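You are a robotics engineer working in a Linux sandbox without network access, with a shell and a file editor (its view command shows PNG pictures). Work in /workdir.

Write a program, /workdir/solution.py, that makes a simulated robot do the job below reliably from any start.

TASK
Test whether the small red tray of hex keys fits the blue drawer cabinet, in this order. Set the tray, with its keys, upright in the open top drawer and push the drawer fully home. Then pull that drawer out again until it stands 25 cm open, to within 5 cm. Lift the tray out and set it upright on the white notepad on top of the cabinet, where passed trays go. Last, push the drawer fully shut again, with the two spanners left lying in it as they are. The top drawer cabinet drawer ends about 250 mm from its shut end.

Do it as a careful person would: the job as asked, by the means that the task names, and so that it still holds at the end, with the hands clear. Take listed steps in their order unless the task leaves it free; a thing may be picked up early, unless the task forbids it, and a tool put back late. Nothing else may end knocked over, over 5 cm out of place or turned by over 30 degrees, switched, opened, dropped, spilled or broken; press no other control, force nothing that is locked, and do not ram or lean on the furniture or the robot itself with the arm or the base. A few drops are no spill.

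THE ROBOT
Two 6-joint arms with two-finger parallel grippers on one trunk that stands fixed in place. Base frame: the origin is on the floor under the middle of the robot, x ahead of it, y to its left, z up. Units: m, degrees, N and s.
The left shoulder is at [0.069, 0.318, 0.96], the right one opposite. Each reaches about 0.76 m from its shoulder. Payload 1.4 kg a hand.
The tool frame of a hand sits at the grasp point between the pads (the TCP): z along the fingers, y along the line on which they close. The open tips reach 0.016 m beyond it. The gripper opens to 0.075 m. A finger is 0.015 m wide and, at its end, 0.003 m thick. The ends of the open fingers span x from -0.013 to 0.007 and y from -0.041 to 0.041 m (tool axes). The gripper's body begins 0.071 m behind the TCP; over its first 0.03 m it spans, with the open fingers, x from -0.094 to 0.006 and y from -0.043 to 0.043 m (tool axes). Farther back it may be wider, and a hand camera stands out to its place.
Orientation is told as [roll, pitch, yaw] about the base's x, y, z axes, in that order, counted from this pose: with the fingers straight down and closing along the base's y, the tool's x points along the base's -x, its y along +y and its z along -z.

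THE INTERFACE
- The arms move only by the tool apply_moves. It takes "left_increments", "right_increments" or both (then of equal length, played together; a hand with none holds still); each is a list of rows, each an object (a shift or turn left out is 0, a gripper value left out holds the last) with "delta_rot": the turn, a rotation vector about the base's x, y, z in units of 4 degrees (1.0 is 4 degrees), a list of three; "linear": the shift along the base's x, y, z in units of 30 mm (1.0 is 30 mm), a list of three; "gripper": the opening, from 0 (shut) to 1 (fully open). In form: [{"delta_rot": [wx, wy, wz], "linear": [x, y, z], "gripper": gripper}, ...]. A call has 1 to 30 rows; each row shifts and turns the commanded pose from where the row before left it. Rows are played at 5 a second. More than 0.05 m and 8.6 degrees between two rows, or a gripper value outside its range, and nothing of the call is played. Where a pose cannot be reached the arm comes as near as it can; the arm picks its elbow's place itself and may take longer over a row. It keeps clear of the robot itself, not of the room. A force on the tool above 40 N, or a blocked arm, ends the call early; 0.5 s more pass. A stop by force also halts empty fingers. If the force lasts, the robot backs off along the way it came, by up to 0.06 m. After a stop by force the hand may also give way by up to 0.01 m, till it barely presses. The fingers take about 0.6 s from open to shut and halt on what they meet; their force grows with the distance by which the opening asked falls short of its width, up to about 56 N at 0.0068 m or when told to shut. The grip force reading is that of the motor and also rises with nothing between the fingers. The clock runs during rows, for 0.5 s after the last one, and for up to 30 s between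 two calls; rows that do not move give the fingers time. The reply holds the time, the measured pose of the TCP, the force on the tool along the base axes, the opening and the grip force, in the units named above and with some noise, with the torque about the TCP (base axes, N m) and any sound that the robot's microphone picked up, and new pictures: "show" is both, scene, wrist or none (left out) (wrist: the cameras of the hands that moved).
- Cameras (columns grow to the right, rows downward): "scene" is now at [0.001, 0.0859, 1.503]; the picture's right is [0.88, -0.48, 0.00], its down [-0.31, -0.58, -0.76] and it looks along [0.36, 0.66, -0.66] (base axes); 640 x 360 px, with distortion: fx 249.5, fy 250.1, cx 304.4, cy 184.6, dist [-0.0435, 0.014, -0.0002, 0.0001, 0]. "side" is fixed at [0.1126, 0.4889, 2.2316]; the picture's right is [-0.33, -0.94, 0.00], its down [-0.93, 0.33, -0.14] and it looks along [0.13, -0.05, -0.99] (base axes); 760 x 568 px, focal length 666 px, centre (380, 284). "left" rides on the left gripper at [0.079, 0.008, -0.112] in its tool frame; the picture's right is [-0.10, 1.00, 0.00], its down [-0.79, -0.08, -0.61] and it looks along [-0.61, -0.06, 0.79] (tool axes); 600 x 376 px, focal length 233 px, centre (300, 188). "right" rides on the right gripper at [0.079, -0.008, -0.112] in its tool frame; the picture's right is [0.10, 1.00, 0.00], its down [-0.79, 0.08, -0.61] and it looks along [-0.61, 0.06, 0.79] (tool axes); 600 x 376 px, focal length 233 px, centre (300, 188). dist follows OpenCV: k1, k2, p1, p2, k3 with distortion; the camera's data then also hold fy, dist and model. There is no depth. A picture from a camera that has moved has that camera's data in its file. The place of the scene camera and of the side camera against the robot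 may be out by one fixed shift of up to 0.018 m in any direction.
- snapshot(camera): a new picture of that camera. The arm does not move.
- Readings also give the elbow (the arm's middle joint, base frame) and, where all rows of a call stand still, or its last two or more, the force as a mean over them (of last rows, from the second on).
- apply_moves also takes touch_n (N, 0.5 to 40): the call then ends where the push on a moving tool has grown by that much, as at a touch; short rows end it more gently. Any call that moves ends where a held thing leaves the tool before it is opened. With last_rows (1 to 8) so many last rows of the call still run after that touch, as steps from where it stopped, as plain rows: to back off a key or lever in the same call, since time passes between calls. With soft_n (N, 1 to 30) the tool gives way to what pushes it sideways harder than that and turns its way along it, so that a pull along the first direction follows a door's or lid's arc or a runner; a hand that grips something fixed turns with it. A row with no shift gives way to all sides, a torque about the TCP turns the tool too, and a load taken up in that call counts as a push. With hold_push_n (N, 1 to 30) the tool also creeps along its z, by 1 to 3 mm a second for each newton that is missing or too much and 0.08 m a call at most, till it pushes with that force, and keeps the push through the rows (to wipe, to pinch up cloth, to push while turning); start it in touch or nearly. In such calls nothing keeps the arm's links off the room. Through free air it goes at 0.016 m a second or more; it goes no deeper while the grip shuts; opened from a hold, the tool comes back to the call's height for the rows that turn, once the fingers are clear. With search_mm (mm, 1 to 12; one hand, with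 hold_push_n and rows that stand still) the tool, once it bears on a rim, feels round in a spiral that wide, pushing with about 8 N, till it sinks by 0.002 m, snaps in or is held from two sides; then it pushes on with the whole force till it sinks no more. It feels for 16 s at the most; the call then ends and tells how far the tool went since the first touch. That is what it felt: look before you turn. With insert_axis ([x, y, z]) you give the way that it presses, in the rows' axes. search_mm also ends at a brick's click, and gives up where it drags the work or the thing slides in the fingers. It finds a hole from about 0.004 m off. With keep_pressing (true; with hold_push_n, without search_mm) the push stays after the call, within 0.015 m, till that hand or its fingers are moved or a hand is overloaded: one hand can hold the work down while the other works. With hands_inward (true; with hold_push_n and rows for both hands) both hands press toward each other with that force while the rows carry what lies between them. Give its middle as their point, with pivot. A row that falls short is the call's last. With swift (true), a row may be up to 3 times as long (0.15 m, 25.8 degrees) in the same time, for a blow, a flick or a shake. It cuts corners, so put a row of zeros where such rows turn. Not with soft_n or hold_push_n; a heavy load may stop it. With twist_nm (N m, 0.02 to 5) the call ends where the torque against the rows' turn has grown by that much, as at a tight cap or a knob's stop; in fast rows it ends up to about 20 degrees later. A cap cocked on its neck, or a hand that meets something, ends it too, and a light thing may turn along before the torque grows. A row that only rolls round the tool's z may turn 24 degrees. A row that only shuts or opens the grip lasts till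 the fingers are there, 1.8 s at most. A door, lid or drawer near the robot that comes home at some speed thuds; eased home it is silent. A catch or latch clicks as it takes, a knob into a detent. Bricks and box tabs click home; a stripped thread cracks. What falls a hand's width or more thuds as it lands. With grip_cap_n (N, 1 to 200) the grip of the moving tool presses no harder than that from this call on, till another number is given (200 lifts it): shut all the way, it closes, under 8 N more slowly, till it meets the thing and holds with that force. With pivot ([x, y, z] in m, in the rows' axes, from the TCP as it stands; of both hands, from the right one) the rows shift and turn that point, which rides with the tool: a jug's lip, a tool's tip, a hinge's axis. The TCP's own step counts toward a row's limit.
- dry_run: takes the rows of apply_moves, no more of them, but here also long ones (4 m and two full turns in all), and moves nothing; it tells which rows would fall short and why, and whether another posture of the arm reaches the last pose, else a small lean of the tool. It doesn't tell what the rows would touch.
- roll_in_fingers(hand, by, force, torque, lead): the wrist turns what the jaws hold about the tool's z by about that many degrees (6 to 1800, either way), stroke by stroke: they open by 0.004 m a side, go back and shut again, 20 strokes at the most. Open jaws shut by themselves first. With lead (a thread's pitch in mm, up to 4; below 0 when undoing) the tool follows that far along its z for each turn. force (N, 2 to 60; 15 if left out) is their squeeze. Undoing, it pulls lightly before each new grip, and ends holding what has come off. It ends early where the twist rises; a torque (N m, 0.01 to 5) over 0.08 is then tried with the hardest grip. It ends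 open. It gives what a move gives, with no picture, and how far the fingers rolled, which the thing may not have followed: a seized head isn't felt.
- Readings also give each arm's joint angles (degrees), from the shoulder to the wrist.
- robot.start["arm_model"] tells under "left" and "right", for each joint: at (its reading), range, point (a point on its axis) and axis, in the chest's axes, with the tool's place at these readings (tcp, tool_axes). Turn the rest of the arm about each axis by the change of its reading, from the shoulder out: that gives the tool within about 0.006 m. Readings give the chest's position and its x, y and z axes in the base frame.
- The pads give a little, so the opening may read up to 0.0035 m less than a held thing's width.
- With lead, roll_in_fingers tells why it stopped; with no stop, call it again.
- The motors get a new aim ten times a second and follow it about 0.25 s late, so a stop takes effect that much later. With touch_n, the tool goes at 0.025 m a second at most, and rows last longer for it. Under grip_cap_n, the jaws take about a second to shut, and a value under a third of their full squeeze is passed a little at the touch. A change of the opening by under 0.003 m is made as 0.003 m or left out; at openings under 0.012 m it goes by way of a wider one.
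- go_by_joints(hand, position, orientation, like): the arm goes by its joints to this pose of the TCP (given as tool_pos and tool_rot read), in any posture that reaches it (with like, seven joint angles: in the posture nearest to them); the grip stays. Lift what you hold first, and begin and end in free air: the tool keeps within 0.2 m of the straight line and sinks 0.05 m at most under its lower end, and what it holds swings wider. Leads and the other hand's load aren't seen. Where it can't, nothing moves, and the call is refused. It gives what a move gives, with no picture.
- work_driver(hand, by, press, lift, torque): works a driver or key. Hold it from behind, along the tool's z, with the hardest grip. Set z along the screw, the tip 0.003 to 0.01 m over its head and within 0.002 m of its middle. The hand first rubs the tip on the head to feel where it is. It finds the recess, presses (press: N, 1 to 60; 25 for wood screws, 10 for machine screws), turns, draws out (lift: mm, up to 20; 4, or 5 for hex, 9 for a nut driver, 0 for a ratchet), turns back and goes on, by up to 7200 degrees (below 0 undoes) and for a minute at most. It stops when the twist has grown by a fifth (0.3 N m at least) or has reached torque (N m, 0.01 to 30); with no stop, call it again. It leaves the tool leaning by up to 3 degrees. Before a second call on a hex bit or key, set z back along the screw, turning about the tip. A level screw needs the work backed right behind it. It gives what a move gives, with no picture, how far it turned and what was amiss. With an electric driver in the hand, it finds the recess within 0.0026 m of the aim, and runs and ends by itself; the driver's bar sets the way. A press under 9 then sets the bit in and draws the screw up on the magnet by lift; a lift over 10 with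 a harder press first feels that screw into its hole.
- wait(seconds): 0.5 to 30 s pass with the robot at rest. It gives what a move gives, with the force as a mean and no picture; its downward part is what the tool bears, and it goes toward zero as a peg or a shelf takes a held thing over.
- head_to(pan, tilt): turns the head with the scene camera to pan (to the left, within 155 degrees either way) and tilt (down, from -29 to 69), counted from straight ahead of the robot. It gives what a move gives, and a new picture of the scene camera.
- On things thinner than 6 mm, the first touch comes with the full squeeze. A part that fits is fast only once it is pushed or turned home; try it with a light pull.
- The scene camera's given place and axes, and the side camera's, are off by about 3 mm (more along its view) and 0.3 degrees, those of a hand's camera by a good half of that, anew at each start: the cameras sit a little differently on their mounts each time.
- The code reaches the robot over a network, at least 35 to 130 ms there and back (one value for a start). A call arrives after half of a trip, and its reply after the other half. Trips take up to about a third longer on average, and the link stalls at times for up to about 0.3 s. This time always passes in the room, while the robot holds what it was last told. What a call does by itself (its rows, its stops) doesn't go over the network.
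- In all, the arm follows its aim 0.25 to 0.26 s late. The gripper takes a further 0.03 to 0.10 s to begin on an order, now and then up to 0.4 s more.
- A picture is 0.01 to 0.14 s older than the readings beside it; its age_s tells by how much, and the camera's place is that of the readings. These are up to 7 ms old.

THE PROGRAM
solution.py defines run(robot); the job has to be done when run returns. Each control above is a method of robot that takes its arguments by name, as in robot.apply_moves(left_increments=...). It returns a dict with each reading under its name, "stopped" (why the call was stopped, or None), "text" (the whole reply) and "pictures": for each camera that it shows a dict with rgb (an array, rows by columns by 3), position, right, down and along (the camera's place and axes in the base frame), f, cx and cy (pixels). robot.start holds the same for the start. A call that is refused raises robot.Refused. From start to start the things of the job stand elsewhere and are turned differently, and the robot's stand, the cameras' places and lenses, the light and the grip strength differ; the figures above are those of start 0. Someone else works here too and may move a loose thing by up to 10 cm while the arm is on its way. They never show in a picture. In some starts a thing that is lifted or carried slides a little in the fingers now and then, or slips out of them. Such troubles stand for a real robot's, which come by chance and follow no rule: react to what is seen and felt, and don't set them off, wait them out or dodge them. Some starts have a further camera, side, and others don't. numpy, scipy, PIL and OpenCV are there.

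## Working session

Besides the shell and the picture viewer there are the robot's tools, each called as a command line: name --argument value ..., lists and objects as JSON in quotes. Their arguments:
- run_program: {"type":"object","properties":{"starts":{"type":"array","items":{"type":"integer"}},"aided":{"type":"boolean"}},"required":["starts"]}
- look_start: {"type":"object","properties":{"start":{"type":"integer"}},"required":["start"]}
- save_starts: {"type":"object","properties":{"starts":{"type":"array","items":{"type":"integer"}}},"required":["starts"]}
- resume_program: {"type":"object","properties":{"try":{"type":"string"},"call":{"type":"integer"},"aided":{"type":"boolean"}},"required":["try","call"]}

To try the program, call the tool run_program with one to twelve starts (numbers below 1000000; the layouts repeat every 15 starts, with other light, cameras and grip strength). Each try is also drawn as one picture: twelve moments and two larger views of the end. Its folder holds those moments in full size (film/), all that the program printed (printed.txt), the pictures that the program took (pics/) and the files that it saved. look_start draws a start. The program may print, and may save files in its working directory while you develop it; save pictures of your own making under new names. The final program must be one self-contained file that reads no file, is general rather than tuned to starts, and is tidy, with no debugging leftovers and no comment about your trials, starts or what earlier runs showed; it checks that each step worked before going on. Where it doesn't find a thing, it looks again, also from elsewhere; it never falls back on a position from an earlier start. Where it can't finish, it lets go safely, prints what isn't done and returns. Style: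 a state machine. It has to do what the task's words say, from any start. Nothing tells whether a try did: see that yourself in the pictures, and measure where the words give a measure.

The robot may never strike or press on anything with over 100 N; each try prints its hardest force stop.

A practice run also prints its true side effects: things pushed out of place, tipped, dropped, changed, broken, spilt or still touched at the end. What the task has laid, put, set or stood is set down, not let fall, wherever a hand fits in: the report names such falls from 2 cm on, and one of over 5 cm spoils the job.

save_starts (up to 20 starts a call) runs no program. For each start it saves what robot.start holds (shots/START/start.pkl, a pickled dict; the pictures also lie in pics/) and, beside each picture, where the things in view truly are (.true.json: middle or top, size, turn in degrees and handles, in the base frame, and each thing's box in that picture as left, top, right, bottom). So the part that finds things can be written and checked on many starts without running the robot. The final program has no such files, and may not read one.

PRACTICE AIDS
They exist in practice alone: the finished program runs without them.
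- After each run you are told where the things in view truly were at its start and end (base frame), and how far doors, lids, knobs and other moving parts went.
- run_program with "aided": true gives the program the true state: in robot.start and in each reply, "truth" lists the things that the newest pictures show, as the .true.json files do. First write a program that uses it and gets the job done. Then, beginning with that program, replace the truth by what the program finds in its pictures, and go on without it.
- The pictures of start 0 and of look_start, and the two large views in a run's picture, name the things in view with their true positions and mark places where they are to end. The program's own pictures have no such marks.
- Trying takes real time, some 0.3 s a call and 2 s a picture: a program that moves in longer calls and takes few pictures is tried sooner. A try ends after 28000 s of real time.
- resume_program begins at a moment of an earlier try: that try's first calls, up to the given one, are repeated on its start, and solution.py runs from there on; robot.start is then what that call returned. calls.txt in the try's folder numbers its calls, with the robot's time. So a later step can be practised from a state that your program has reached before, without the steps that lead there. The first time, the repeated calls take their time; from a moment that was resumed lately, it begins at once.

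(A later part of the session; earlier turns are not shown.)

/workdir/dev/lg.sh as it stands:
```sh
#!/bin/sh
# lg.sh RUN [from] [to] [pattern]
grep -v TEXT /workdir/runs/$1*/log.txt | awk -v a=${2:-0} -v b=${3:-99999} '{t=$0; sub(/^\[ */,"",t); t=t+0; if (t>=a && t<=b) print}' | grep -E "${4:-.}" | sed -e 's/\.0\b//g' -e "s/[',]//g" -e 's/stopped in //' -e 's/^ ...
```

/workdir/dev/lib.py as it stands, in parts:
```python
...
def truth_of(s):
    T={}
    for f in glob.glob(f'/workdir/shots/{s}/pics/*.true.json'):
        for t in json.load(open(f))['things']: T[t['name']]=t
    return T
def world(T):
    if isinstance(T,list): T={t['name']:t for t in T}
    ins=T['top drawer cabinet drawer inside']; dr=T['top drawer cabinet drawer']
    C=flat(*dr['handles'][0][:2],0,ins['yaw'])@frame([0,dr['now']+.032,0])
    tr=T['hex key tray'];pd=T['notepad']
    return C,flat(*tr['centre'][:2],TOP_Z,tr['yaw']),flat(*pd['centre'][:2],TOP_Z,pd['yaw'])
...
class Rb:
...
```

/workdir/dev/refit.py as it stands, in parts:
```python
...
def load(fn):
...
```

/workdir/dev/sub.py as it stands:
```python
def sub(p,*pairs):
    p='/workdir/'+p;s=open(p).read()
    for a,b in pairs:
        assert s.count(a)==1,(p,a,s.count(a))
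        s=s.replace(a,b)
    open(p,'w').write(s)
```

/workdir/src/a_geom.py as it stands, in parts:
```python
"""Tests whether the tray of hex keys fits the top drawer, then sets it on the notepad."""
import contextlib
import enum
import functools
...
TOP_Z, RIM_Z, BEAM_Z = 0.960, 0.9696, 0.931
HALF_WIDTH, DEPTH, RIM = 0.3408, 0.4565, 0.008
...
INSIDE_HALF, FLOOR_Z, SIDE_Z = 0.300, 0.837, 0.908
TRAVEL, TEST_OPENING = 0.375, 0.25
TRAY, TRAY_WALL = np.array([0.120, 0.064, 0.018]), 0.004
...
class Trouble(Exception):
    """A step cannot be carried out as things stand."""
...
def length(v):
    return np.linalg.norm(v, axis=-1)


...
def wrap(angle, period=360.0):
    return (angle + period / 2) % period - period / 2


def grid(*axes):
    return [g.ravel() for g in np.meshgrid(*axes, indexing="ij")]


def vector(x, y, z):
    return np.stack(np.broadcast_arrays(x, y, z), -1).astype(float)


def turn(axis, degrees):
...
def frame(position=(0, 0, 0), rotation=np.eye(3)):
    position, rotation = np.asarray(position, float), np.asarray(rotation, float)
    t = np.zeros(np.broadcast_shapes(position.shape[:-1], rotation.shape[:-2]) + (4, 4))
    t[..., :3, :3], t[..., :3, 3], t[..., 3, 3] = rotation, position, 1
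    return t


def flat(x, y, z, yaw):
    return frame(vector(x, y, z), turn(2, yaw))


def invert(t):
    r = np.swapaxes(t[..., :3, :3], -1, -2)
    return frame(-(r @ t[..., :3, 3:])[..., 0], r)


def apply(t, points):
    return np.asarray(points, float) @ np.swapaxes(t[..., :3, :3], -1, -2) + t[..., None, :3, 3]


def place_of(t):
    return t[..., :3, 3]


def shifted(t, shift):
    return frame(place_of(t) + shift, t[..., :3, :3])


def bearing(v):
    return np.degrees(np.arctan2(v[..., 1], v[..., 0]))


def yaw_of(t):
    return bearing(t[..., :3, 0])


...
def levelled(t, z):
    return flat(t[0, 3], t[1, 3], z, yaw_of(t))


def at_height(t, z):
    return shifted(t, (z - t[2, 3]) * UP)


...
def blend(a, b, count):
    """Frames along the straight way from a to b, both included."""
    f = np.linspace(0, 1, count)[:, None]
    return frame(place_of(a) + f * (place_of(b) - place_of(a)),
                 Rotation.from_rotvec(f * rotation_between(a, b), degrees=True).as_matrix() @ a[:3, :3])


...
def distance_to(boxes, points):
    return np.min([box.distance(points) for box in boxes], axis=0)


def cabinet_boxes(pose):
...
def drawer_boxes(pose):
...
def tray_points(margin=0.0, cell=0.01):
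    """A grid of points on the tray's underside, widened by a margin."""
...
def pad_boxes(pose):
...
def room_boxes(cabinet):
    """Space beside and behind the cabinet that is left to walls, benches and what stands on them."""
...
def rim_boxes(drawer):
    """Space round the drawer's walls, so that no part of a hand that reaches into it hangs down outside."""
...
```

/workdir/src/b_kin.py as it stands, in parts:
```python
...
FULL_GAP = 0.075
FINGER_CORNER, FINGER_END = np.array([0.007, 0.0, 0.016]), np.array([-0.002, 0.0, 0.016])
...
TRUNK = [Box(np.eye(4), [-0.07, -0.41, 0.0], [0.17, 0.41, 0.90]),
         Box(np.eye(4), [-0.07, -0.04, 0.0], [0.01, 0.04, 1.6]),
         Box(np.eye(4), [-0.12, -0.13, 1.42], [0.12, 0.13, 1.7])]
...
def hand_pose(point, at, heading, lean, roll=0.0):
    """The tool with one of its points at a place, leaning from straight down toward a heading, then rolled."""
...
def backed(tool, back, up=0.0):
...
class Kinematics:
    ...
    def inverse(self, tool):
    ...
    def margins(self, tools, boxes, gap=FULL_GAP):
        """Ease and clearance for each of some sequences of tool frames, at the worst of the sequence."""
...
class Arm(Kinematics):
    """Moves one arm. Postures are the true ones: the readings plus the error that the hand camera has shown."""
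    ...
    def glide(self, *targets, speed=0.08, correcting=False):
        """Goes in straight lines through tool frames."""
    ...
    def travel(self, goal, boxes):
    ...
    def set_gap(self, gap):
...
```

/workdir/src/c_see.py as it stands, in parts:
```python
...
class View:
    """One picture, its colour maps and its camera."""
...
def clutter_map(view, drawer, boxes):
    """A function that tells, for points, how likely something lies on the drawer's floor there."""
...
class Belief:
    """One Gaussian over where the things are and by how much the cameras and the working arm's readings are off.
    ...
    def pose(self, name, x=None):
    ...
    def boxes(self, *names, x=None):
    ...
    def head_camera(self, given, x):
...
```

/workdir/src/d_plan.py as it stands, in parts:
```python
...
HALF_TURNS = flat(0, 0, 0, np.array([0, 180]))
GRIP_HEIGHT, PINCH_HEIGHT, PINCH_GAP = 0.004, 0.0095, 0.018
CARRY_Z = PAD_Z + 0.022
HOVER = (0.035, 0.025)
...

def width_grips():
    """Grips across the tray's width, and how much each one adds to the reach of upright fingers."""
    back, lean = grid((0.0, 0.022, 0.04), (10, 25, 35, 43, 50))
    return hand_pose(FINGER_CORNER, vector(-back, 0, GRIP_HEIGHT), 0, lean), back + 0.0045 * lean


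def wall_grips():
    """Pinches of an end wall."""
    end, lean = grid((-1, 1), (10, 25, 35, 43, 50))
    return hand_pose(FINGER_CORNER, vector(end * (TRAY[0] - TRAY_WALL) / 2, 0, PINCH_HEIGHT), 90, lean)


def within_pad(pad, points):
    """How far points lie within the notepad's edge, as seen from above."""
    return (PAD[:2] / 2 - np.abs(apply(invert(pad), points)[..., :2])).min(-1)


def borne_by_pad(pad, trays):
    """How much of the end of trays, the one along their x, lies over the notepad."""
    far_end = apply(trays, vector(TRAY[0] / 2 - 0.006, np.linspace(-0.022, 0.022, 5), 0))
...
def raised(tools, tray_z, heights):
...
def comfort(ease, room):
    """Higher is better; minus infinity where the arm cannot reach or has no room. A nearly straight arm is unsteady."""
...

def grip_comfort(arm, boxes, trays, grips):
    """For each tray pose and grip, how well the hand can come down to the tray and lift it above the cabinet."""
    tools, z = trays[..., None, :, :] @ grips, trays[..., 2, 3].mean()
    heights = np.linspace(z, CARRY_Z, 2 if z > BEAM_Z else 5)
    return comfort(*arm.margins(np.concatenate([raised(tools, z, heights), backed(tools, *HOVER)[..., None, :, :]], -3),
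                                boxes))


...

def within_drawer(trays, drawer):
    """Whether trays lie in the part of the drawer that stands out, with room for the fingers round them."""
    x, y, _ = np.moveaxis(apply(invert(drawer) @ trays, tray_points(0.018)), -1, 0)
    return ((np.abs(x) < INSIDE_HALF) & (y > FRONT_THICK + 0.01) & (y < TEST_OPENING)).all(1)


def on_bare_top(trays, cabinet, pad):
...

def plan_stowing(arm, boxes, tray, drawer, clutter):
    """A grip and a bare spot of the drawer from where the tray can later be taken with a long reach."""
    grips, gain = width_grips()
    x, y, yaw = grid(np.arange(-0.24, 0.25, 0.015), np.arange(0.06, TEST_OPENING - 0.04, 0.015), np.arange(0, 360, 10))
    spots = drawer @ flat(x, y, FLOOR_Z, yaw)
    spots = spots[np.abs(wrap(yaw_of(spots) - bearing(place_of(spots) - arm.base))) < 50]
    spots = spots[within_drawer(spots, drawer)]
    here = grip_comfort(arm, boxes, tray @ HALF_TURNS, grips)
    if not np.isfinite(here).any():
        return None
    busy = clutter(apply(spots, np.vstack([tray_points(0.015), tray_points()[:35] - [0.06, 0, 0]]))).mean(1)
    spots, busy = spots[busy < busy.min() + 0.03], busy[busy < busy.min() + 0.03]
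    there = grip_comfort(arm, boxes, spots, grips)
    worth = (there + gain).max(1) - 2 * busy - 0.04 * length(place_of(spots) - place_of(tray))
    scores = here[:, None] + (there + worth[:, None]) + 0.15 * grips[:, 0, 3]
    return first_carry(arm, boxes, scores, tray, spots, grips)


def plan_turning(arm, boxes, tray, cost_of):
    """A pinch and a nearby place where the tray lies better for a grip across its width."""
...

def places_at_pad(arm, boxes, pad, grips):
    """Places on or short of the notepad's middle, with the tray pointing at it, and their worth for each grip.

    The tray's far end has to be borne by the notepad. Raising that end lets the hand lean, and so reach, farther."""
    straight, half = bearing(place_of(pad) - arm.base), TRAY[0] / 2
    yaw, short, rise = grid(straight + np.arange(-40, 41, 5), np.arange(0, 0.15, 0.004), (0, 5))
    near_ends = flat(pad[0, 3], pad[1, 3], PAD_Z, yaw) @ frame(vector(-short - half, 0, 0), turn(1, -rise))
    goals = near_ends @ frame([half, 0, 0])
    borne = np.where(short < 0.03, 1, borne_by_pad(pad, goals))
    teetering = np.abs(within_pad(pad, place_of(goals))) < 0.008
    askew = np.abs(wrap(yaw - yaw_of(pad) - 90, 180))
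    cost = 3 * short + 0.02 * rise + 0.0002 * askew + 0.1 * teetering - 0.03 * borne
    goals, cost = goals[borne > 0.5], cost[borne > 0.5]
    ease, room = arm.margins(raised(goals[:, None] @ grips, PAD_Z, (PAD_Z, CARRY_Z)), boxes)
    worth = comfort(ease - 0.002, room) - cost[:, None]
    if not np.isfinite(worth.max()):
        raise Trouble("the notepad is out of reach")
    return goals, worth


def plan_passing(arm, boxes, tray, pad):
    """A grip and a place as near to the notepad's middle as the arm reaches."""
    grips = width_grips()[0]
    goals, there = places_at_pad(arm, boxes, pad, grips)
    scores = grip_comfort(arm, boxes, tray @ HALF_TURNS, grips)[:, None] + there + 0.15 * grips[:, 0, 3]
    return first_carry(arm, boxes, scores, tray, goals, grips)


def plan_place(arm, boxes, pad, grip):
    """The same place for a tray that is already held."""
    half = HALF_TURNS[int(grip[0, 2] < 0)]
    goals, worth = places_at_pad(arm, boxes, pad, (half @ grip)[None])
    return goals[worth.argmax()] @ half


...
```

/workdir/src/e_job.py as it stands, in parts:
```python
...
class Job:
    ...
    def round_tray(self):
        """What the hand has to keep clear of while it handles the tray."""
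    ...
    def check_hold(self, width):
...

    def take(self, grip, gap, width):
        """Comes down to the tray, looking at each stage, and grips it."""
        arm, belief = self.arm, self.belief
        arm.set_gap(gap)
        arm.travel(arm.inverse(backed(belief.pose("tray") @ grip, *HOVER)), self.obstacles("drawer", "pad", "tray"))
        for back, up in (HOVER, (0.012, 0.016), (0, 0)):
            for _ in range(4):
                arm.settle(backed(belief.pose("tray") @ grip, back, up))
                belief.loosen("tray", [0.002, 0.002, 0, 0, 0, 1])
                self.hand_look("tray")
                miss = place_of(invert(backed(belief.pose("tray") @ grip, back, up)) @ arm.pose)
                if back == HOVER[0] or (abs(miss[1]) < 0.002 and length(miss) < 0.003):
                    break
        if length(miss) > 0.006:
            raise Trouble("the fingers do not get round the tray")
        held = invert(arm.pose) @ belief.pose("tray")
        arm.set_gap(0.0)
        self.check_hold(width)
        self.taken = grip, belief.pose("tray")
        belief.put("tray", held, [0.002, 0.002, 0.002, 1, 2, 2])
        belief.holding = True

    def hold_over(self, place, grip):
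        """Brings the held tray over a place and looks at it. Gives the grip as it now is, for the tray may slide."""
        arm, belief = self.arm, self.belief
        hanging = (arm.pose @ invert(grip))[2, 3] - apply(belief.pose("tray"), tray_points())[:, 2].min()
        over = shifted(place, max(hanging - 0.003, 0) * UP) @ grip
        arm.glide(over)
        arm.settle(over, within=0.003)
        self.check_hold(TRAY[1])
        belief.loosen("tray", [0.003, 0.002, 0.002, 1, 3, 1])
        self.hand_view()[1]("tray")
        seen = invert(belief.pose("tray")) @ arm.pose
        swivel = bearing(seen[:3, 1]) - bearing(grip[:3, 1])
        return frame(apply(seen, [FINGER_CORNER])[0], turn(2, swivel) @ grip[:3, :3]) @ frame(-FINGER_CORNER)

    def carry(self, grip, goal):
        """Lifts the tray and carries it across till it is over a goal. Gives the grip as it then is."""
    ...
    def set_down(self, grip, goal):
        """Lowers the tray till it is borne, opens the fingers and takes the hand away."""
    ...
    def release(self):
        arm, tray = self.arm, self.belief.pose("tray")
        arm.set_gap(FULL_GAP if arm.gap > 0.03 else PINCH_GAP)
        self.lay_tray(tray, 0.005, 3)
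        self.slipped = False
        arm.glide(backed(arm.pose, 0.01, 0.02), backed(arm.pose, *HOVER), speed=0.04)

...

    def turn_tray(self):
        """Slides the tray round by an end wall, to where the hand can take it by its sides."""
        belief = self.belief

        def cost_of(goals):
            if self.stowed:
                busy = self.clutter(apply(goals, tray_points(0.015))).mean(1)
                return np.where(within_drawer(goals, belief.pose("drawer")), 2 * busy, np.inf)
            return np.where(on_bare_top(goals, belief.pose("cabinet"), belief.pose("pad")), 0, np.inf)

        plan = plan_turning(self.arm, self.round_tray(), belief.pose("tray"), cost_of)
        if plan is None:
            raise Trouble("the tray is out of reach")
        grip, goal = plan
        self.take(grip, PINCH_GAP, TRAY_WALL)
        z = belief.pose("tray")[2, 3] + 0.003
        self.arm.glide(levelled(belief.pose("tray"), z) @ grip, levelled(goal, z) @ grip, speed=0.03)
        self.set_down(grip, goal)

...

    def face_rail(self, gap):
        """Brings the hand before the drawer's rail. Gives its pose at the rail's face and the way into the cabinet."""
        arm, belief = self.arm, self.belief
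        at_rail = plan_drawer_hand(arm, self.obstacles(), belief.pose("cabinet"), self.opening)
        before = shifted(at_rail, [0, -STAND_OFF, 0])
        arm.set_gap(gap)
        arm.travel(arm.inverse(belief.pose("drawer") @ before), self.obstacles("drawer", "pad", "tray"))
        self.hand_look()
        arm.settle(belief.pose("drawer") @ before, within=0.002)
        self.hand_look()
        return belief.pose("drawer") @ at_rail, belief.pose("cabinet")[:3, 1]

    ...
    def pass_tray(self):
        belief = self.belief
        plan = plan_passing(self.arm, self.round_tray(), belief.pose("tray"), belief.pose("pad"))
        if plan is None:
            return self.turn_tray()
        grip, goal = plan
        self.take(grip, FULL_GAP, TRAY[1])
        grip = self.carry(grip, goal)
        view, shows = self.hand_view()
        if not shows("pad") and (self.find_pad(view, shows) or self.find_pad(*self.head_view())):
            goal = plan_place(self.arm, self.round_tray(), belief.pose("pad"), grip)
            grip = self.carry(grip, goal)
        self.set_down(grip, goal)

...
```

run_program --starts '[4,25,9]' --aided true

```text
start 4: the program ran to its end; ended at 292 s after 112 calls; force stops 0; side effects: none; picture: runs/023_start4/film.png
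truly, at the start (base frame, m): hex key tray middle [0.638, -0.433, 0.969], turned -135.0 degrees; top drawer cabinet drawer inside top [0.643, -0.077, 0.837], turned -135.0 degrees; top drawer cabinet drawer middle [0.577, -0.011, 0.863], slid to 0.25 (shut 0.0, open 0.375); notepad middle [0.772, -0.332, 0.964], turned -37.0 degrees; paint brush middle [0.403, -0.474, 0.868], turned -45.0 degrees; blank flange middle [0.304, -0.544, 0.871], turned -135.0 degrees; adjustable spanner middle [0.603, 0.062, 0.845], turned -147.0 degrees; grease tin middle [0.177, -0.601, 0.877], turned -135.0 degrees; 6 mm hex key middle [0.633, -0.432, 0.967], turned -135.0 degrees; 5 mm hex key middle [0.644, -0.433, 0.966], turned -135.0 degrees; 4 mm hex key middle [0.654, -0.435, 0.966], turned -135.0 degrees; spanner middle [0.678, -0.105, 0.841], turned -103.0 degrees
truly, at the end (base frame, m): hex key tray middle [0.482, -0.11, 0.846], turned -116.0 degrees; top drawer cabinet drawer inside top [0.641, -0.075, 0.837], turned -135.0 degrees; top drawer cabinet drawer middle [0.575, -0.009, 0.863], slid to 0.2525 (shut 0.0, open 0.375); notepad middle [0.772, -0.332, 0.964], turned -37.0 degrees; blank flange middle [0.304, -0.544, 0.871], turned -135.0 degrees; grease tin middle [0.177, -0.601, 0.877], turned -135.0 degrees; paint brush middle [0.403, -0.474, 0.868], turned -45.0 degrees; bronze bush middle [0.057, -0.665, 0.87], turned -135.0 degrees; bronze bush middle [0.099, -0.707, 0.87], turned -135.0 degrees; bronze bush middle [0.141, -0.75, 0.87], turned -135.0 degrees
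truly, parts that move: top drawer cabinet drawer slides from 0 (shut) to 375 (open) mm: 250 at the start, -0 to 252.5 on the way, 252.5 at the end; second drawer cabinet drawer slides from 0 (shut) to 375 (open) mm: 0 at the start, 0 to 0 on the way, 0 at the end; third drawer cabinet drawer slides from 0 (shut) to 375 (open) mm: 0 at the start, 0 to 0 on the way, 0 at the end; fourth drawer cabinet drawer slides from 0 (shut) to 375 (open) mm: 0 at the start, 0 to 0 on the way, 0 at the end
While trying to set the tray on the notepad: the tray is out of reach.
While trying to set the tray on the notepad: the tray is out of reach.
While trying to set the tray on the notepad: the tray is out of reach.
While trying to set the tray on the notepad: the tray is out of reach.
While trying to set the tray on the notepad: the tray is out of reach.
While trying to set the tray on the notepad: the tray is out of reach.
While trying to set the tray on the notepad: the tray is out of reach.
Could not set the tray on the notepad. Not done: setting the tray on the notepad; shutting the drawer.
{'FOLD': 1, 'LOOK': 0, 'STOW': 3, 'PUSH': 1, 'PULL': 1, 'PASS': 8, 'NUDGE': 0, 'DONE': 0} cpu 54

start 25: the program ran to its end; ended at 273 s after 132 calls; force stops 0; side effects: none; picture: runs/023_start25/film.png
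truly, at the start (base frame, m): hex key tray middle [0.569, -0.364, 0.969], turned -135.0 degrees; top drawer cabinet drawer inside top [0.643, -0.077, 0.837], turned -135.0 degrees; top drawer cabinet drawer middle [0.577, -0.011, 0.863], slid to 0.25 (shut 0.0, open 0.375); notepad middle [0.707, -0.376, 0.964], turned -43.0 degrees; paint brush middle [0.403, -0.474, 0.868], turned -45.0 degrees; blank flange middle [0.304, -0.544, 0.871], turned -135.0 degrees; 6 mm hex key middle [0.565, -0.363, 0.967], turned -135.0 degrees; 5 mm hex key middle [0.575, -0.365, 0.966], turned -135.0 degrees; 4 mm hex key middle [0.585, -0.366, 0.966], turned -135.0 degrees; adjustable spanner middle [0.603, 0.062, 0.845], turned -147.0 degrees; grease tin middle [0.177, -0.601, 0.877], turned -135.0 degrees; spanner middle [0.678, -0.105, 0.841], turned -103.0 degrees; bronze bush middle [0.057, -0.665, 0.87], turned -135.0 degrees
truly, at the end (base frame, m): hex key tray middle [0.585, -0.344, 0.969], turned -138.0 degrees; top drawer cabinet drawer inside top [0.643, -0.077, 0.837], turned -135.0 degrees; top drawer cabinet drawer middle [0.577, -0.011, 0.863], slid to 0.25 (shut 0.0, open 0.375); notepad middle [0.707, -0.376, 0.964], turned -43.0 degrees; blank flange middle [0.304, -0.544, 0.871], turned -135.0 degrees; grease tin middle [0.177, -0.601, 0.877], turned -135.0 degrees; paint brush middle [0.403, -0.474, 0.868], turned -45.0 degrees; bronze bush middle [0.057, -0.665, 0.87], turned -135.0 degrees; bronze bush middle [0.099, -0.707, 0.87], turned -135.0 degrees; bronze bush middle [0.141, -0.75, 0.87], turned -135.0 degrees; 6 mm hex key middle [0.585, -0.34, 0.967], turned -136.0 degrees; 5 mm hex key middle [0.592, -0.342, 0.966], turned -133.0 degrees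; 4 mm hex key middle [0.599, -0.347, 0.966], turned -136.0 degrees
truly, parts that move: top drawer cabinet drawer slides from 0 (shut) to 375 (open) mm: 250 at the start, 250 to 250 on the way, 250 at the end; second drawer cabinet drawer slides from 0 (shut) to 375 (open) mm: 0 at the start, 0 to 0 on the way, 0 at the end; third drawer cabinet drawer slides from 0 (shut) to 375 (open) mm: 0 at the start, 0 to 0 on the way, 0 at the end
Could not set the tray in the drawer. Not done: setting the tray in the drawer; pushing it home; pulling the drawer out; setting the tray on the notepad; shutting the drawer.
{'FOLD': 1, 'LOOK': 0, 'STOW': 8, 'PUSH': 0, 'PULL': 0, 'PASS': 0, 'NUDGE': 0, 'DONE': 0} cpu 44

start 9: the program ran to its end; ended at 429 s after 166 calls; force stops 0; side effects: none; picture: runs/023_start9/film.png
truly, at the start (base frame, m): hex key tray middle [0.345, -0.801, 0.969], turned 180.0 degrees; top drawer cabinet drawer inside top [0.6, -0.609, 0.837], turned -180.0 degrees; top drawer cabinet drawer middle [0.6, -0.516, 0.863], slid to 0.25 (shut 0.0, open 0.375); notepad middle [0.624, -0.814, 0.964], turned 151.0 degrees; adjustable spanner middle [0.67, -0.482, 0.845], turned 168.0 degrees
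truly, at the end (base frame, m): hex key tray middle [0.38, -0.792, 0.969], turned 165.0 degrees; top drawer cabinet drawer inside top [0.6, -0.609, 0.837], turned -180.0 degrees; top drawer cabinet drawer middle [0.6, -0.516, 0.863], slid to 0.25 (shut 0.0, open 0.375); notepad middle [0.624, -0.814, 0.964], turned 151.0 degrees
truly, parts that move: top drawer cabinet drawer slides from 0 (shut) to 375 (open) mm: 250 at the start, 250 to 250 on the way, 250 at the end; second drawer cabinet drawer slides from 0 (shut) to 375 (open) mm: 0 at the start, 0 to 0 on the way, 0 at the end; third drawer cabinet drawer slides from 0 (shut) to 375 (open) mm: 0 at the start, 0 to 0 on the way, 0 at the end
Could not set the tray in the drawer. Not done: setting the tray in the drawer; pushing it home; pulling the drawer out; setting the tray on the notepad; shutting the drawer.
{'FOLD': 1, 'LOOK': 0, 'STOW': 8, 'PUSH': 0, 'PULL': 0, 'PASS': 0, 'NUDGE': 0, 'DONE': 0} cpu 42
```

```bash
cd /workdir && cat dev/t_shift.py; W=170 dev/lg.sh 023_start4 0 1999 '>> (stow|pass|push)' | head -6; nproc
```

```text
import re,glob,sys,numpy as np
def tr(l):
    m=re.search(r'tray \[([^\]]*)\] y(\S+) t(\S+) err\[([^\]]*)\] (\S+) T(\S+)',l)
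    p=np.array(eval(m[1]));e=np.array(eval(m[4]));return p-e,float(m[2])-float(m[5]),m[6]
def pd(l):
    m=re.search(r'pad \[([^\]]*)\] y(\S+) t(\S+) err\[([^\]]*)\]',l);return np.array(eval(m[1]))-np.array(eval(m[4])),float(m[2])
for r in sorted(sum((glob.glob(f'runs/{a}_start*') for a in sys.argv[1:]),[])):
    L=open(r+'/log.txt').read().split('\n');last=None;st=None;tips=[];down=False
    for l in L:
        m=re.search(r'>> (stow|pass_tray|turn_tray|nudge|push|pull)',l)
        if m: st=m[1]
        if '>> set_down' in l: down=True
        if ' tip ' in l: tips.append((np.array(eval(re.search(r'tip (\[[^\]]*\])',l)[1])),float(re.search(r'gap (\S+)',l)[1])))
        if " W ['tray']" in l or " W ['pad']" in l: last=l;tips=tips[-1:]
        if down and " S ['tray']" in l and last and '| pad' in l and 'tray [' in l:
            down=False
            if st!='pass_tray': continue
            (a,ya,_),(b,yb,T)=tr(last),tr(l);k=max(i for i,t in enumerate(tips) if t[1]<.07);mv=tips[k][0]-tips[0][0]
            c,s=np.cos(np.radians(ya)),np.sin(np.radians(ya));R=np.array([[c,s],[-s,c]]);p,yp=pd(l)
            if (R@(p-a)[:2])[0]<-5 or (R@(a[:2]-tips[0][0][:2]))[0]<0: R=-R
            print(r[5:],'short',(R@(p-a)[:2]).round(0),'askew',round((ya-yp+90)%180-90),'tip moved',(R@mv[:2]).round(0),'z',tips[k][0][2],'tray moved',(R@(b-a)[:2]).round(0),'yaw',round((yb-ya+90)%180-90),'T',T)
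[22.2] >> stow tray [255.6 220.2 960] y-0 t0 err[0 1 -0] -0 T0 | pad [88.3 245.5 960] y98 t0 err[-1 3 -0] 0 T0 | open 249.7 (250)
[59.1] >> stow tray [262.5 136 960] y-1 t0 err[0 0 0] 0 T0 | pad [88.4 245.3 960] y98 t0 err[-1 3 0] 0 T0 | open 249.7 (250)
[91.4] >> stow tray [251.1 122.4 960] y-1 t0 err[1 -0 0] -0 T0 | pad [88.4 245.2 960] y98 t0 err[-1 3 -0] -0 T0 | open 249.8 (250)
[142.5] >> push tray [136.8 -117.6 837] y19 t0 err[0 -0 0] -0 T0 | pad [88.4 245.2 960] y98 t0 err[-1 3 -0] 0 T0 | open 249.5 (250)
[236.2] >> pass_tray tray [136.8 -120.1 837] y19 t0 err[-0 -1 0] -0 T0 | pad [88.4 245.2 960] y98 t0 err[-1 3 0] 0 T0 | open 252 (252.5)
[244.2] >> pass_tray tray [136.7 -120.1 837] y19 t0 err[-0 -1 0] -0 T0 | pad [88.4 245.2 960] y98 t0 err[-1 3 0] 0 T0 | open 252 (252.5)
2
```

```bash
cd /workdir && cat > dev/t_cover.py <<'EOF'
exec(open('/workdir/dev/lib.py').read())
mode=sys.argv[1];N=int(sys.argv[2]);rng=np.random.default_rng(1)
maps={}
for s in [0,2,3,4,7,9]:
    f=pickle.load(open(f'runs/008_start{s}/parked.pkl','rb'));b=Belief();b.mean,b.cov,b.anchors=f['mean'],f['cov'],f['anchors']
    v=View(f['pic']);v.pose=b.head_camera(v.pose,b.mean);D=b.pose('drawer');maps[s]=(clutter_map(v,D,b.boxes('cabinet','drawer')),D)
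tot=[]
for s in [int(a) for a in sys.argv[3:]] or [0,1,2,3,4,5,6,7,8,9,10,11,12,14]:
    st=pickle.load(open(f'shots/{s}/start.pkl','rb'));C,tray0,pad=world(truth_of(s))
    a=min((Arm(Rb(st),k) for k in('left','right')),key=lambda a:length(a.base-place_of(tray0)));a.error=np.array([0,.7,0,1.5,0,0])
    D=C@frame([0,-.25,0]);boxes=cabinet_boxes(C)+room_boxes(C)+TRUNK+pad_boxes(pad)+drawer_boxes(D)+rim_boxes(D)
    loc=lambda T:(*np.round(1000*place_of(invert(C)@T)[:2]).astype(int).tolist(),round(wrap(yaw_of(invert(C)@T),180)))
    cl,D0=maps.get(s,maps[4]);clutter=lambda P:cl(apply(D0@invert(D),P))
    top_cost=lambda g:np.where(on_bare_top(g,C,pad),0,np.inf)
    dr_cost=lambda g:np.where(within_drawer(g,D),2*clutter(apply(g,tray_points(0.015))).mean(1),np.inf)
    def solve(tray,plan,cost):
        for k in range(4):
            p=plan(tray)
            if p: return k,p
            p=plan_turning(a,boxes,tray,cost)
            if p is None: return 'N%d'%k,None
            tray=p[1]
        return 'loop',None
    stow=lambda t:plan_stowing(a,boxes,t,D,clutter)
    home=tray0 if mode=='top' else solve(tray0,stow,top_cost)[1][1]
    out=[]
    while len(out)<N:
        r=rng.uniform(.04,.1);t=shifted(home,turn(2,rng.uniform(0,360))@[r,0,0])@flat(0,0,0,rng.uniform(-25,25))
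        x,y,_=apply(invert(C)@t,tray_points()).T
        if mode=='top':
            if abs(x).max()>HALF_WIDTH-RIM or y.min()<RIM or distance_to(pad_boxes(pad),apply(t,tray_points())).min()<.002: continue
            k=solve(t,stow,top_cost)[0]
        else:
            if abs(x).max()>INSIDE_HALF or y.min()<-.25+.017 or y.max()>0.0 or clutter(apply(t,tray_points())).mean()>.05: continue
            k=solve(t,lambda t:plan_passing(a,boxes,t,pad),dr_cost)[0]
        out.append(k if isinstance(k,int) else (k,loc(t)))
    tot+=out;print(s,loc(home),[o for o in out if isinstance(o,int)],[o for o in out if not isinstance(o,int)],flush=True)
print(np.mean([isinstance(o,int) for o in tot]))
EOF
export OMP_NUM_THREADS=1; (python dev/t_cover.py top 8 > dev/cov_top.txt 2>&1 &) ; timeout 560 python dev/t_cover.py drawer 8 > dev/cov_dr.txt 2>&1; cat dev/cov_top.txt dev/cov_dr.txt | tr -d "'"
```

```text
0 (221, 55, 0) [1, 1, 1, 1, 1, 1] [(loop, (225, 125, 6)), (loop, (164, 105, 17))]
1 (255, 136, 0) [1, 1, 0, 1, 1, 0, 0, 0] []
2 (255, 101, 0) [0, 0, 0, 0, 1, 0, 0, 0] []
3 (197, 55, 0) [1, 1, 0, 0, 1, 0, 1, 0] []
4 (255, 219, 0) [0, 0, 0, 1, 1, 1, 1] [(N0, (228, 304, 8))]
5 (190, 55, 0) [0, 1, 0, 1, 0, 0, 0, 0] []
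6 (255, 105, 0) [0, 0, 0, 1, 1, 0, 1, 0] []
7 (255, 109, 0) [1, 0, 0, 1] [(N0, (256, 205, -18)), (N0, (230, 163, 23)), (N0, (169, 158, 16)), (N0, (239, 204, 11))]
8 (217, 55, 0) [0, 0, 0, 0, 0, 0, 0, 1] []
9 (255, 163, 0) [1, 0, 1, 1, 1] [(N0, (187, 219, 24)), (N0, (232, 225, -13)), (N0, (222, 234, 22))]
10 (255, 122, 0) [1, 0, 0, 0, 1, 1, 0, 1] []
11 (255, 175, 0) [1, 0, 1, 1, 1, 0, 1, 1] []
0 (105, -85, -30) [0, 1, 1, 1, 0, 0, 0, 0] []
1 (45, -85, -10) [0, 0, 1, 0] [(N0, (98, -80, 5)), (loop, (85, -73, 11)), (N0, (-38, -51, 6)), (N0, (127, -70, -13))]
2 (45, -85, -10) [0, 0, 0, 0, 0, 0, 1] [(N0, (108, -69, -12))]
3 (45, -85, -10) [0, 0] [(N0, (11, -46, 3)), (N0, (106, -79, -16)), (N0, (91, -128, -34)), (N0, (22, -47, -8)), (N0, (116, -134, -4)), (N0, (-28, -101, 13))]
4 (45, -85, -10) [0, 0, 0, 0, 0] [(N0, (-11, -75, 2)), (N0, (106, -61, -27)), (N0, (70, -124, -30))]
5 (45, -85, -10) [0, 0, 1, 0, 0, 0] [(N0, (6, -70, 13)), (N0, (-12, -60, -3))]
6 (45, -85, -10) [0, 0, 0] [(N0, (-40, -86, 5)), (N0, (118, -145, -20)), (N0, (99, -140, -33)), (N0, (-21, -84, 13)), (N0, (113, -79, -16))]
7 (45, -85, -10) [0, 0, 0, 0, 0] [(N0, (6, -108, 15)), (N0, (86, -57, -15)), (N0, (101, -84, 5))]
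8 (45, -85, -10) [0, 0] [(N0, (128, -58, -14)), (N0, (99, -60, -8)), (N0, (105, -60, -19)), (N0, (112, -40, -6)), (N0, (107, -146, -24)), (N0, (36, -40, 3))]
9 (45, -85, -10) [0, 0, 0, 1] [(N0, (118, -87, -25)), (loop, (128, -93, 4)), (N0, (104, -69, -17)), (loop, (102, -61, 10))]
10 (45, -85, -10) [0, 0, 0, 0, 0, 0, 0] [(N0, (61, -38, 4))]
11 (45, -85, -10) [1, 0, 0] [(N0, (77, -42, 0)), (N0, (-46, -97, 8)), (N0, (8, -65, 8)), (N0, (46, -41, 8)), (N0, (99, -52, 3))]
12 (45, -85, -10) [0, 0, 0, 0] [(N0, (17, -45, 11)), (N0, (-41, -76, 12)), (N0, (-29, -54, 7)), (N0, (-22, -64, 12))]
14 (45, -85, -10) [0, 0, 0, 0] [(loop, (107, -159, -32)), (N0, (81, -55, -18)), (N0, (91, -71, -2)), (N0, (120, -43, 9))]
0.5714285714285714
```

```bash
cd /workdir && cp -r src old/src_023 && python - <<'EOF'
exec(open('dev/sub.py').read())
s=open('src/d_plan.py').read()
a=s.index('def width_grips():'); b=s.index('def within_pad(')
s=s[:a]+'''def width_grips():
    """Grips across the tray's width, and how much each one adds to the reach of upright fingers."""
    back, lean = grid((0.0, 0.022, 0.04), LEANS)
    return hand_pose(FINGER_CORNER, vector(-back, 0, GRIP_HEIGHT), 0, lean), back + 0.0045 * lean


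def wall_grips():
    """Pinches of an end wall or a side wall."""
    x, y = (TRAY[:2] - TRAY_WALL) / 2
    spots = [(side * x, -0.01, 90) for side in (-1, 1)] + [(-0.035, side * y, 0) for side in (-1, 1)]
    return np.array([hand_pose(FINGER_CORNER, [along, across, PINCH_HEIGHT], heading, lean)
                     for along, across, heading in spots for lean in LEANS])


Hold = collections.namedtuple("Hold", "grips gap width lift")
ACROSS, PINCH = Hold(width_grips()[0], FULL_GAP, TRAY[1], 0.02), Hold(wall_grips(), 0.018, TRAY_WALL, 0.003)


'''+s[b:]
a=s.index('def grip_comfort('); b=s.index('def within_drawer(')
s=s[:a]+'''def grip_comfort(arm, boxes, trays, hold=ACROSS, top=CARRY_Z):
    """For each tray pose and grip, how well the hand can come down to the tray and lift it to a height."""
    tools, z = trays[..., None, :, :] @ hold.grips, trays[..., 2, 3].mean()
    lifted = raised(tools, z, np.linspace(z, top, 2 if top - z < 0.05 else 5))
    return comfort(*arm.margins(np.concatenate([lifted, backed(tools, *HOVER)[..., None, :, :]], -3), boxes, hold.gap))


def first_carry(arm, boxes, scores, tray, goals, hold, height):
    """The grip and goal of the best-scored (half turn, goal, grip) whose way across is free too."""
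    goals = np.broadcast_to(goals, scores.shape[:2] + (4, 4))
    for index in np.argsort(-scores, axis=None)[:60]:
        half, goal, grip = np.unravel_index(index, scores.shape)
        if not np.isfinite(scores[half, goal, grip]):
            break
        ends = levelled(tray @ HALF_TURNS[half], height), at_height(goals[half, goal], height)
        way = blend(*(end @ hold.grips[grip] for end in ends), 10)
        if np.isfinite(comfort(*arm.margins(way[None], boxes, hold.gap))[0]):
            return HALF_TURNS[half] @ hold.grips[grip], goals[half, goal] @ HALF_TURNS[half]
    return None


'''+s[b:]
a=s.index('def plan_stowing('); b=s.index('def places_at_pad(')
s=s[:a]+'''def places_in_drawer(arm, boxes, drawer, clutter):
    """Bare spots of the drawer and their worth for each grip. The best let the tray be taken out with a long reach."""
    x, y, yaw = grid(np.arange(-0.24, 0.25, 0.015), np.arange(0.06, TEST_OPENING - 0.04, 0.015), np.arange(0, 360, 10))
    spots = drawer @ flat(x, y, FLOOR_Z, yaw)
    spots = spots[np.abs(wrap(yaw_of(spots) - bearing(place_of(spots) - arm.base))) < 50]
    spots = spots[within_drawer(spots, drawer)]
    busy = clutter(apply(spots, np.vstack([tray_points(0.015), tray_points()[:35] - [0.06, 0, 0]]))).mean(1)
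    spots, busy = spots[busy < busy.min() + 0.03], busy[busy < busy.min() + 0.03]
    there = grip_comfort(arm, boxes, spots)
    return spots, there + ((there + width_grips()[1]).max(1) - 2 * busy)[:, None]


'''+s[b:]
a=s.index('def plan_passing('); b=s.index('def plan_place(')
s=s[:a]+'''def plan_carry(arm, boxes, tray, goals, worth):
    """A grip across the tray's width and the best of some places for it; None where no grip serves at both ends."""
    scores = grip_comfort(arm, boxes, tray @ HALF_TURNS)[:, None] + worth + 0.15 * ACROSS.grips[:, 0, 3]
    scores -= 0.04 * length(place_of(goals) - place_of(tray))[:, None]
    return first_carry(arm, boxes, scores, tray, goals, ACROSS, CARRY_Z)


def plan_turning(arm, boxes, tray, cost_of, onward):
    """A hold, a grip and a nearby place where the tray lies well for a grip that has a worth onward."""
    x, y, yaw = grid(np.arange(-5, 6) * 0.02, np.arange(-5, 6) * 0.02, np.arange(-75, 76, 15))
    goals = flat(tray[0, 3] + x, tray[1, 3] + y, TOP_Z if tray[2, 3] > BEAM_Z else FLOOR_Z, yaw_of(tray) + yaw)
    effort = 0.1 * np.hypot(x, y) + 0.0001 * np.abs(yaw)
    cost = np.where(effort > 0, cost_of(goals) + effort, np.inf)
    goals, cost = goals[np.isfinite(cost)] @ HALF_TURNS[:, None], cost[np.isfinite(cost)]
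    if len(cost):
        worth = 2 * (grip_comfort(arm, boxes, goals) + onward).max((0, 2)) - cost
        best = np.argsort(-worth)[:300]
        for hold in (ACROSS, PINCH):
            top = tray[2, 3] + hold.lift
            scores = grip_comfort(arm, boxes, tray @ HALF_TURNS, hold, top)[:, None] + worth[best, None]
            scores += grip_comfort(arm, boxes, goals[:, best], hold, top)
            plan = first_carry(arm, boxes, scores, tray, goals[:, best], hold, top)
            if plan is not None:
                return (hold, *plan)
    raise Trouble("the tray is out of reach")


'''+s[b:]
open('src/d_plan.py','w').write(s)
sub('src/d_plan.py',
('''GRIP_HEIGHT, PINCH_HEIGHT, PINCH_GAP = 0.004, 0.0095, 0.018
''','''GRIP_HEIGHT, PINCH_HEIGHT = 0.004, 0.0095
LEANS = (10, 25, 35, 43, 50)
'''),
('''def places_at_pad(arm, boxes, pad, grips):''','''def places_at_pad(arm, boxes, pad, grips=ACROSS.grips):'''),
('''    """The same place for a tray that is already held."""''','''    """The best place at the notepad for a tray that is already held."""'''))
sub('src/a_geom.py',('import contextlib\n','import collections\nimport contextlib\n'))
s=open('src/e_job.py').read()
a=s.index('    def turn_tray(self'); b=s.index('    def face_rail(')
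s=s[:a]+'''    def turn_tray(self, onward):
        """Moves and turns the tray a little, to where the hand can take it with a grip that serves onward."""
        belief = self.belief

        def cost_of(goals):
            if self.stowed:
                busy = self.clutter(apply(goals, tray_points(0.015))).mean(1)
                return np.where(within_drawer(goals, belief.pose("drawer")), 4 * busy, np.inf)
            return np.where(on_bare_top(goals, belief.pose("cabinet"), belief.pose("pad")), 0, np.inf)

        hold, grip, goal = plan_turning(self.arm, self.round_tray(), belief.pose("tray"), cost_of, onward)
        self.take(grip, hold)
        z = belief.pose("tray")[2, 3] + hold.lift
        self.arm.glide(levelled(belief.pose("tray"), z) @ grip, levelled(goal, z) @ grip, speed=0.03)
        self.set_down(grip, goal)

    def stow(self):
        belief = self.belief
        goals, worth = places_in_drawer(self.arm, self.round_tray(), belief.pose("drawer"), self.clutter)
        plan = plan_carry(self.arm, self.round_tray(), belief.pose("tray"), goals, worth)
        if plan is None:
            return self.turn_tray(worth.max(0))
        grip, goal = plan
        self.take(grip, ACROSS)
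        self.set_down(self.carry(grip, goal), goal)

'''+s[b:]
open('src/e_job.py','w').write(s)
sub('src/e_job.py',
('''        plan = plan_passing(self.arm, self.round_tray(), belief.pose("tray"), belief.pose("pad"))
        if plan is None:
            return self.turn_tray()
        grip, goal = plan
        self.take(grip, FULL_GAP, TRAY[1])
''','''        goals, worth = places_at_pad(self.arm, self.round_tray(), belief.pose("pad"))
        plan = plan_carry(self.arm, self.round_tray(), belief.pose("tray"), goals, worth)
        if plan is None:
            return self.turn_tray(worth.max(0))
        grip, goal = plan
        self.take(grip, ACROSS)
'''),
('def take(self, grip, gap, width):','def take(self, grip, hold):'),
('''        arm.set_gap(gap)
        arm.travel(arm.inverse(backed(belief.pose("tray") @ grip''','''        arm.set_gap(hold.gap)
        arm.travel(arm.inverse(backed(belief.pose("tray") @ grip'''),
('''        self.check_hold(width)
        self.taken''','''        self.check_hold(hold.width)
        self.taken'''),
('arm.set_gap(FULL_GAP if arm.gap > 0.03 else PINCH_GAP)','arm.set_gap(ACROSS.gap if arm.gap > 0.03 else PINCH.gap)'),
('self.check_hold(TRAY[1])','self.check_hold(ACROSS.width)'))
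sub('dev/t_cover.py',
('''    def solve(tray,plan,cost):
        for k in range(4):
            p=plan(tray)
            if p: return k,p
            p=plan_turning(a,boxes,tray,cost)
            if p is None: return 'N%d'%k,None
            tray=p[1]
        return 'loop',None
    stow=lambda t:plan_stowing(a,boxes,t,D,clutter)
''','''    def solve(tray,places,cost):
        log=''
        for k in range(4):
            p=plan_carry(a,boxes,tray,*places)
            if p: return log or 0,p
            try: p=plan_turning(a,boxes,tray,cost,places[1].max(0))
            except Trouble: return None,'N%d'%k
            log+='A' if p[0] is ACROSS else 'E' if abs(apply(p[1],[FINGER_CORNER])[0,0])>.05 else 'S'
            tray=p[2]
        return None,'loop'
    stow=places_in_drawer(a,boxes,D,clutter);at_pad=places_at_pad(a,boxes,pad)
'''),
("k=solve(t,stow,top_cost)[0]","k,why=solve(t,stow,top_cost)"),
("k=solve(t,lambda t:plan_passing(a,boxes,t,pad),dr_cost)[0]","k,why=solve(t,at_pad,dr_cost)"),
("out.append(k if isinstance(k,int) else (k,loc(t)))","out.append(k if k is not None else (why,loc(t)))"),
("[o for o in out if isinstance(o,int)],[o for o in out if not isinstance(o,int)]","[o for o in out if not isinstance(o,tuple)],[o for o in out if isinstance(o,tuple)],round(time.process_time())"),
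("isinstance(o,int) for o in tot","not isinstance(o,tuple) for o in tot"),("D),2*clutter","D),4*clutter"))
EOF
export OMP_NUM_THREADS=1; (timeout 560 python dev/t_cover.py top 8 > dev/cov_top.txt 2>&1 &) ; timeout 560 python dev/t_cover.py drawer 8 > dev/cov_dr.txt 2>&1; sleep 15; cat dev/cov_top.txt dev/cov_dr.txt | tr -d "',"
```

```text
0 (221 55 0) [E E E E E E E E] [] 4
1 (255 136 0) [E E 0 E E 0 0 0] [] 6
2 (255 101 0) [0 0 0 0 E 0 0 0] [] 8
3 (197 55 0) [E E 0 0 E 0 E 0] [] 10
4 (255 219 0) [0 0 0 E E E E] [(N0 (228 304 8))] 12
5 (190 55 0) [0 E 0 E 0 0 0 0] [] 14
6 (255 105 0) [0 0 0 E E 0 E 0] [] 16
7 (255 109 0) [E 0 0 E E] [(N0 (256 205 -18)) (N0 (169 158 16)) (N0 (239 204 11))] 17
8 (217 55 0) [0 0 0 0 0 0 0 E] [] 18
9 (255 163 0) [E E 0 E E E E E] [] 21
10 (255 122 0) [E 0 0 0 E E 0 E] [] 23
11 (255 175 0) [E 0 E E E 0 E E] [] 26
12 (255 134 0) [E 0 0 E 0 E 0 E] [] 27
14 (255 163 0) [0 0 0 E 0 0 0 E] [] 29
0.9642857142857143
0 (105 -85 -30) [0 A E E 0 0 0 0] [] 4
1 (45 -85 -10) [S 0 S S 0 S A 0] [] 8
2 (45 -85 -10) [0 S 0 0 0 0 0 S] [] 11
3 (45 -85 -10) [S A A 0 S A 0 A] [] 15
4 (45 -85 -10) [0 0 S 0 S 0 A 0] [] 17
5 (45 -85 -10) [S 0 0 S 0 S 0 0] [] 20
6 (45 -85 -10) [A 0 A 0 A S 0 A] [] 23
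7 (45 -85 -10) [0 A 0 0 S A 0 0] [] 25
8 (45 -85 -10) [S 0 S 0 S S A S] [] 29
9 (45 -85 -10) [A A S 0 0 S 0 S] [] 33
10 (45 -85 -10) [0 0 0 0 0 S 0 0] [] 34
11 (45 -85 -10) [S A S S S S 0 0] [] 39
12 (45 -85 -10) [0 0 0 S S S 0 S] [] 42
14 (45 -85 -10) [A 0 S 0 S 0 S 0] [] 45
1.0
```

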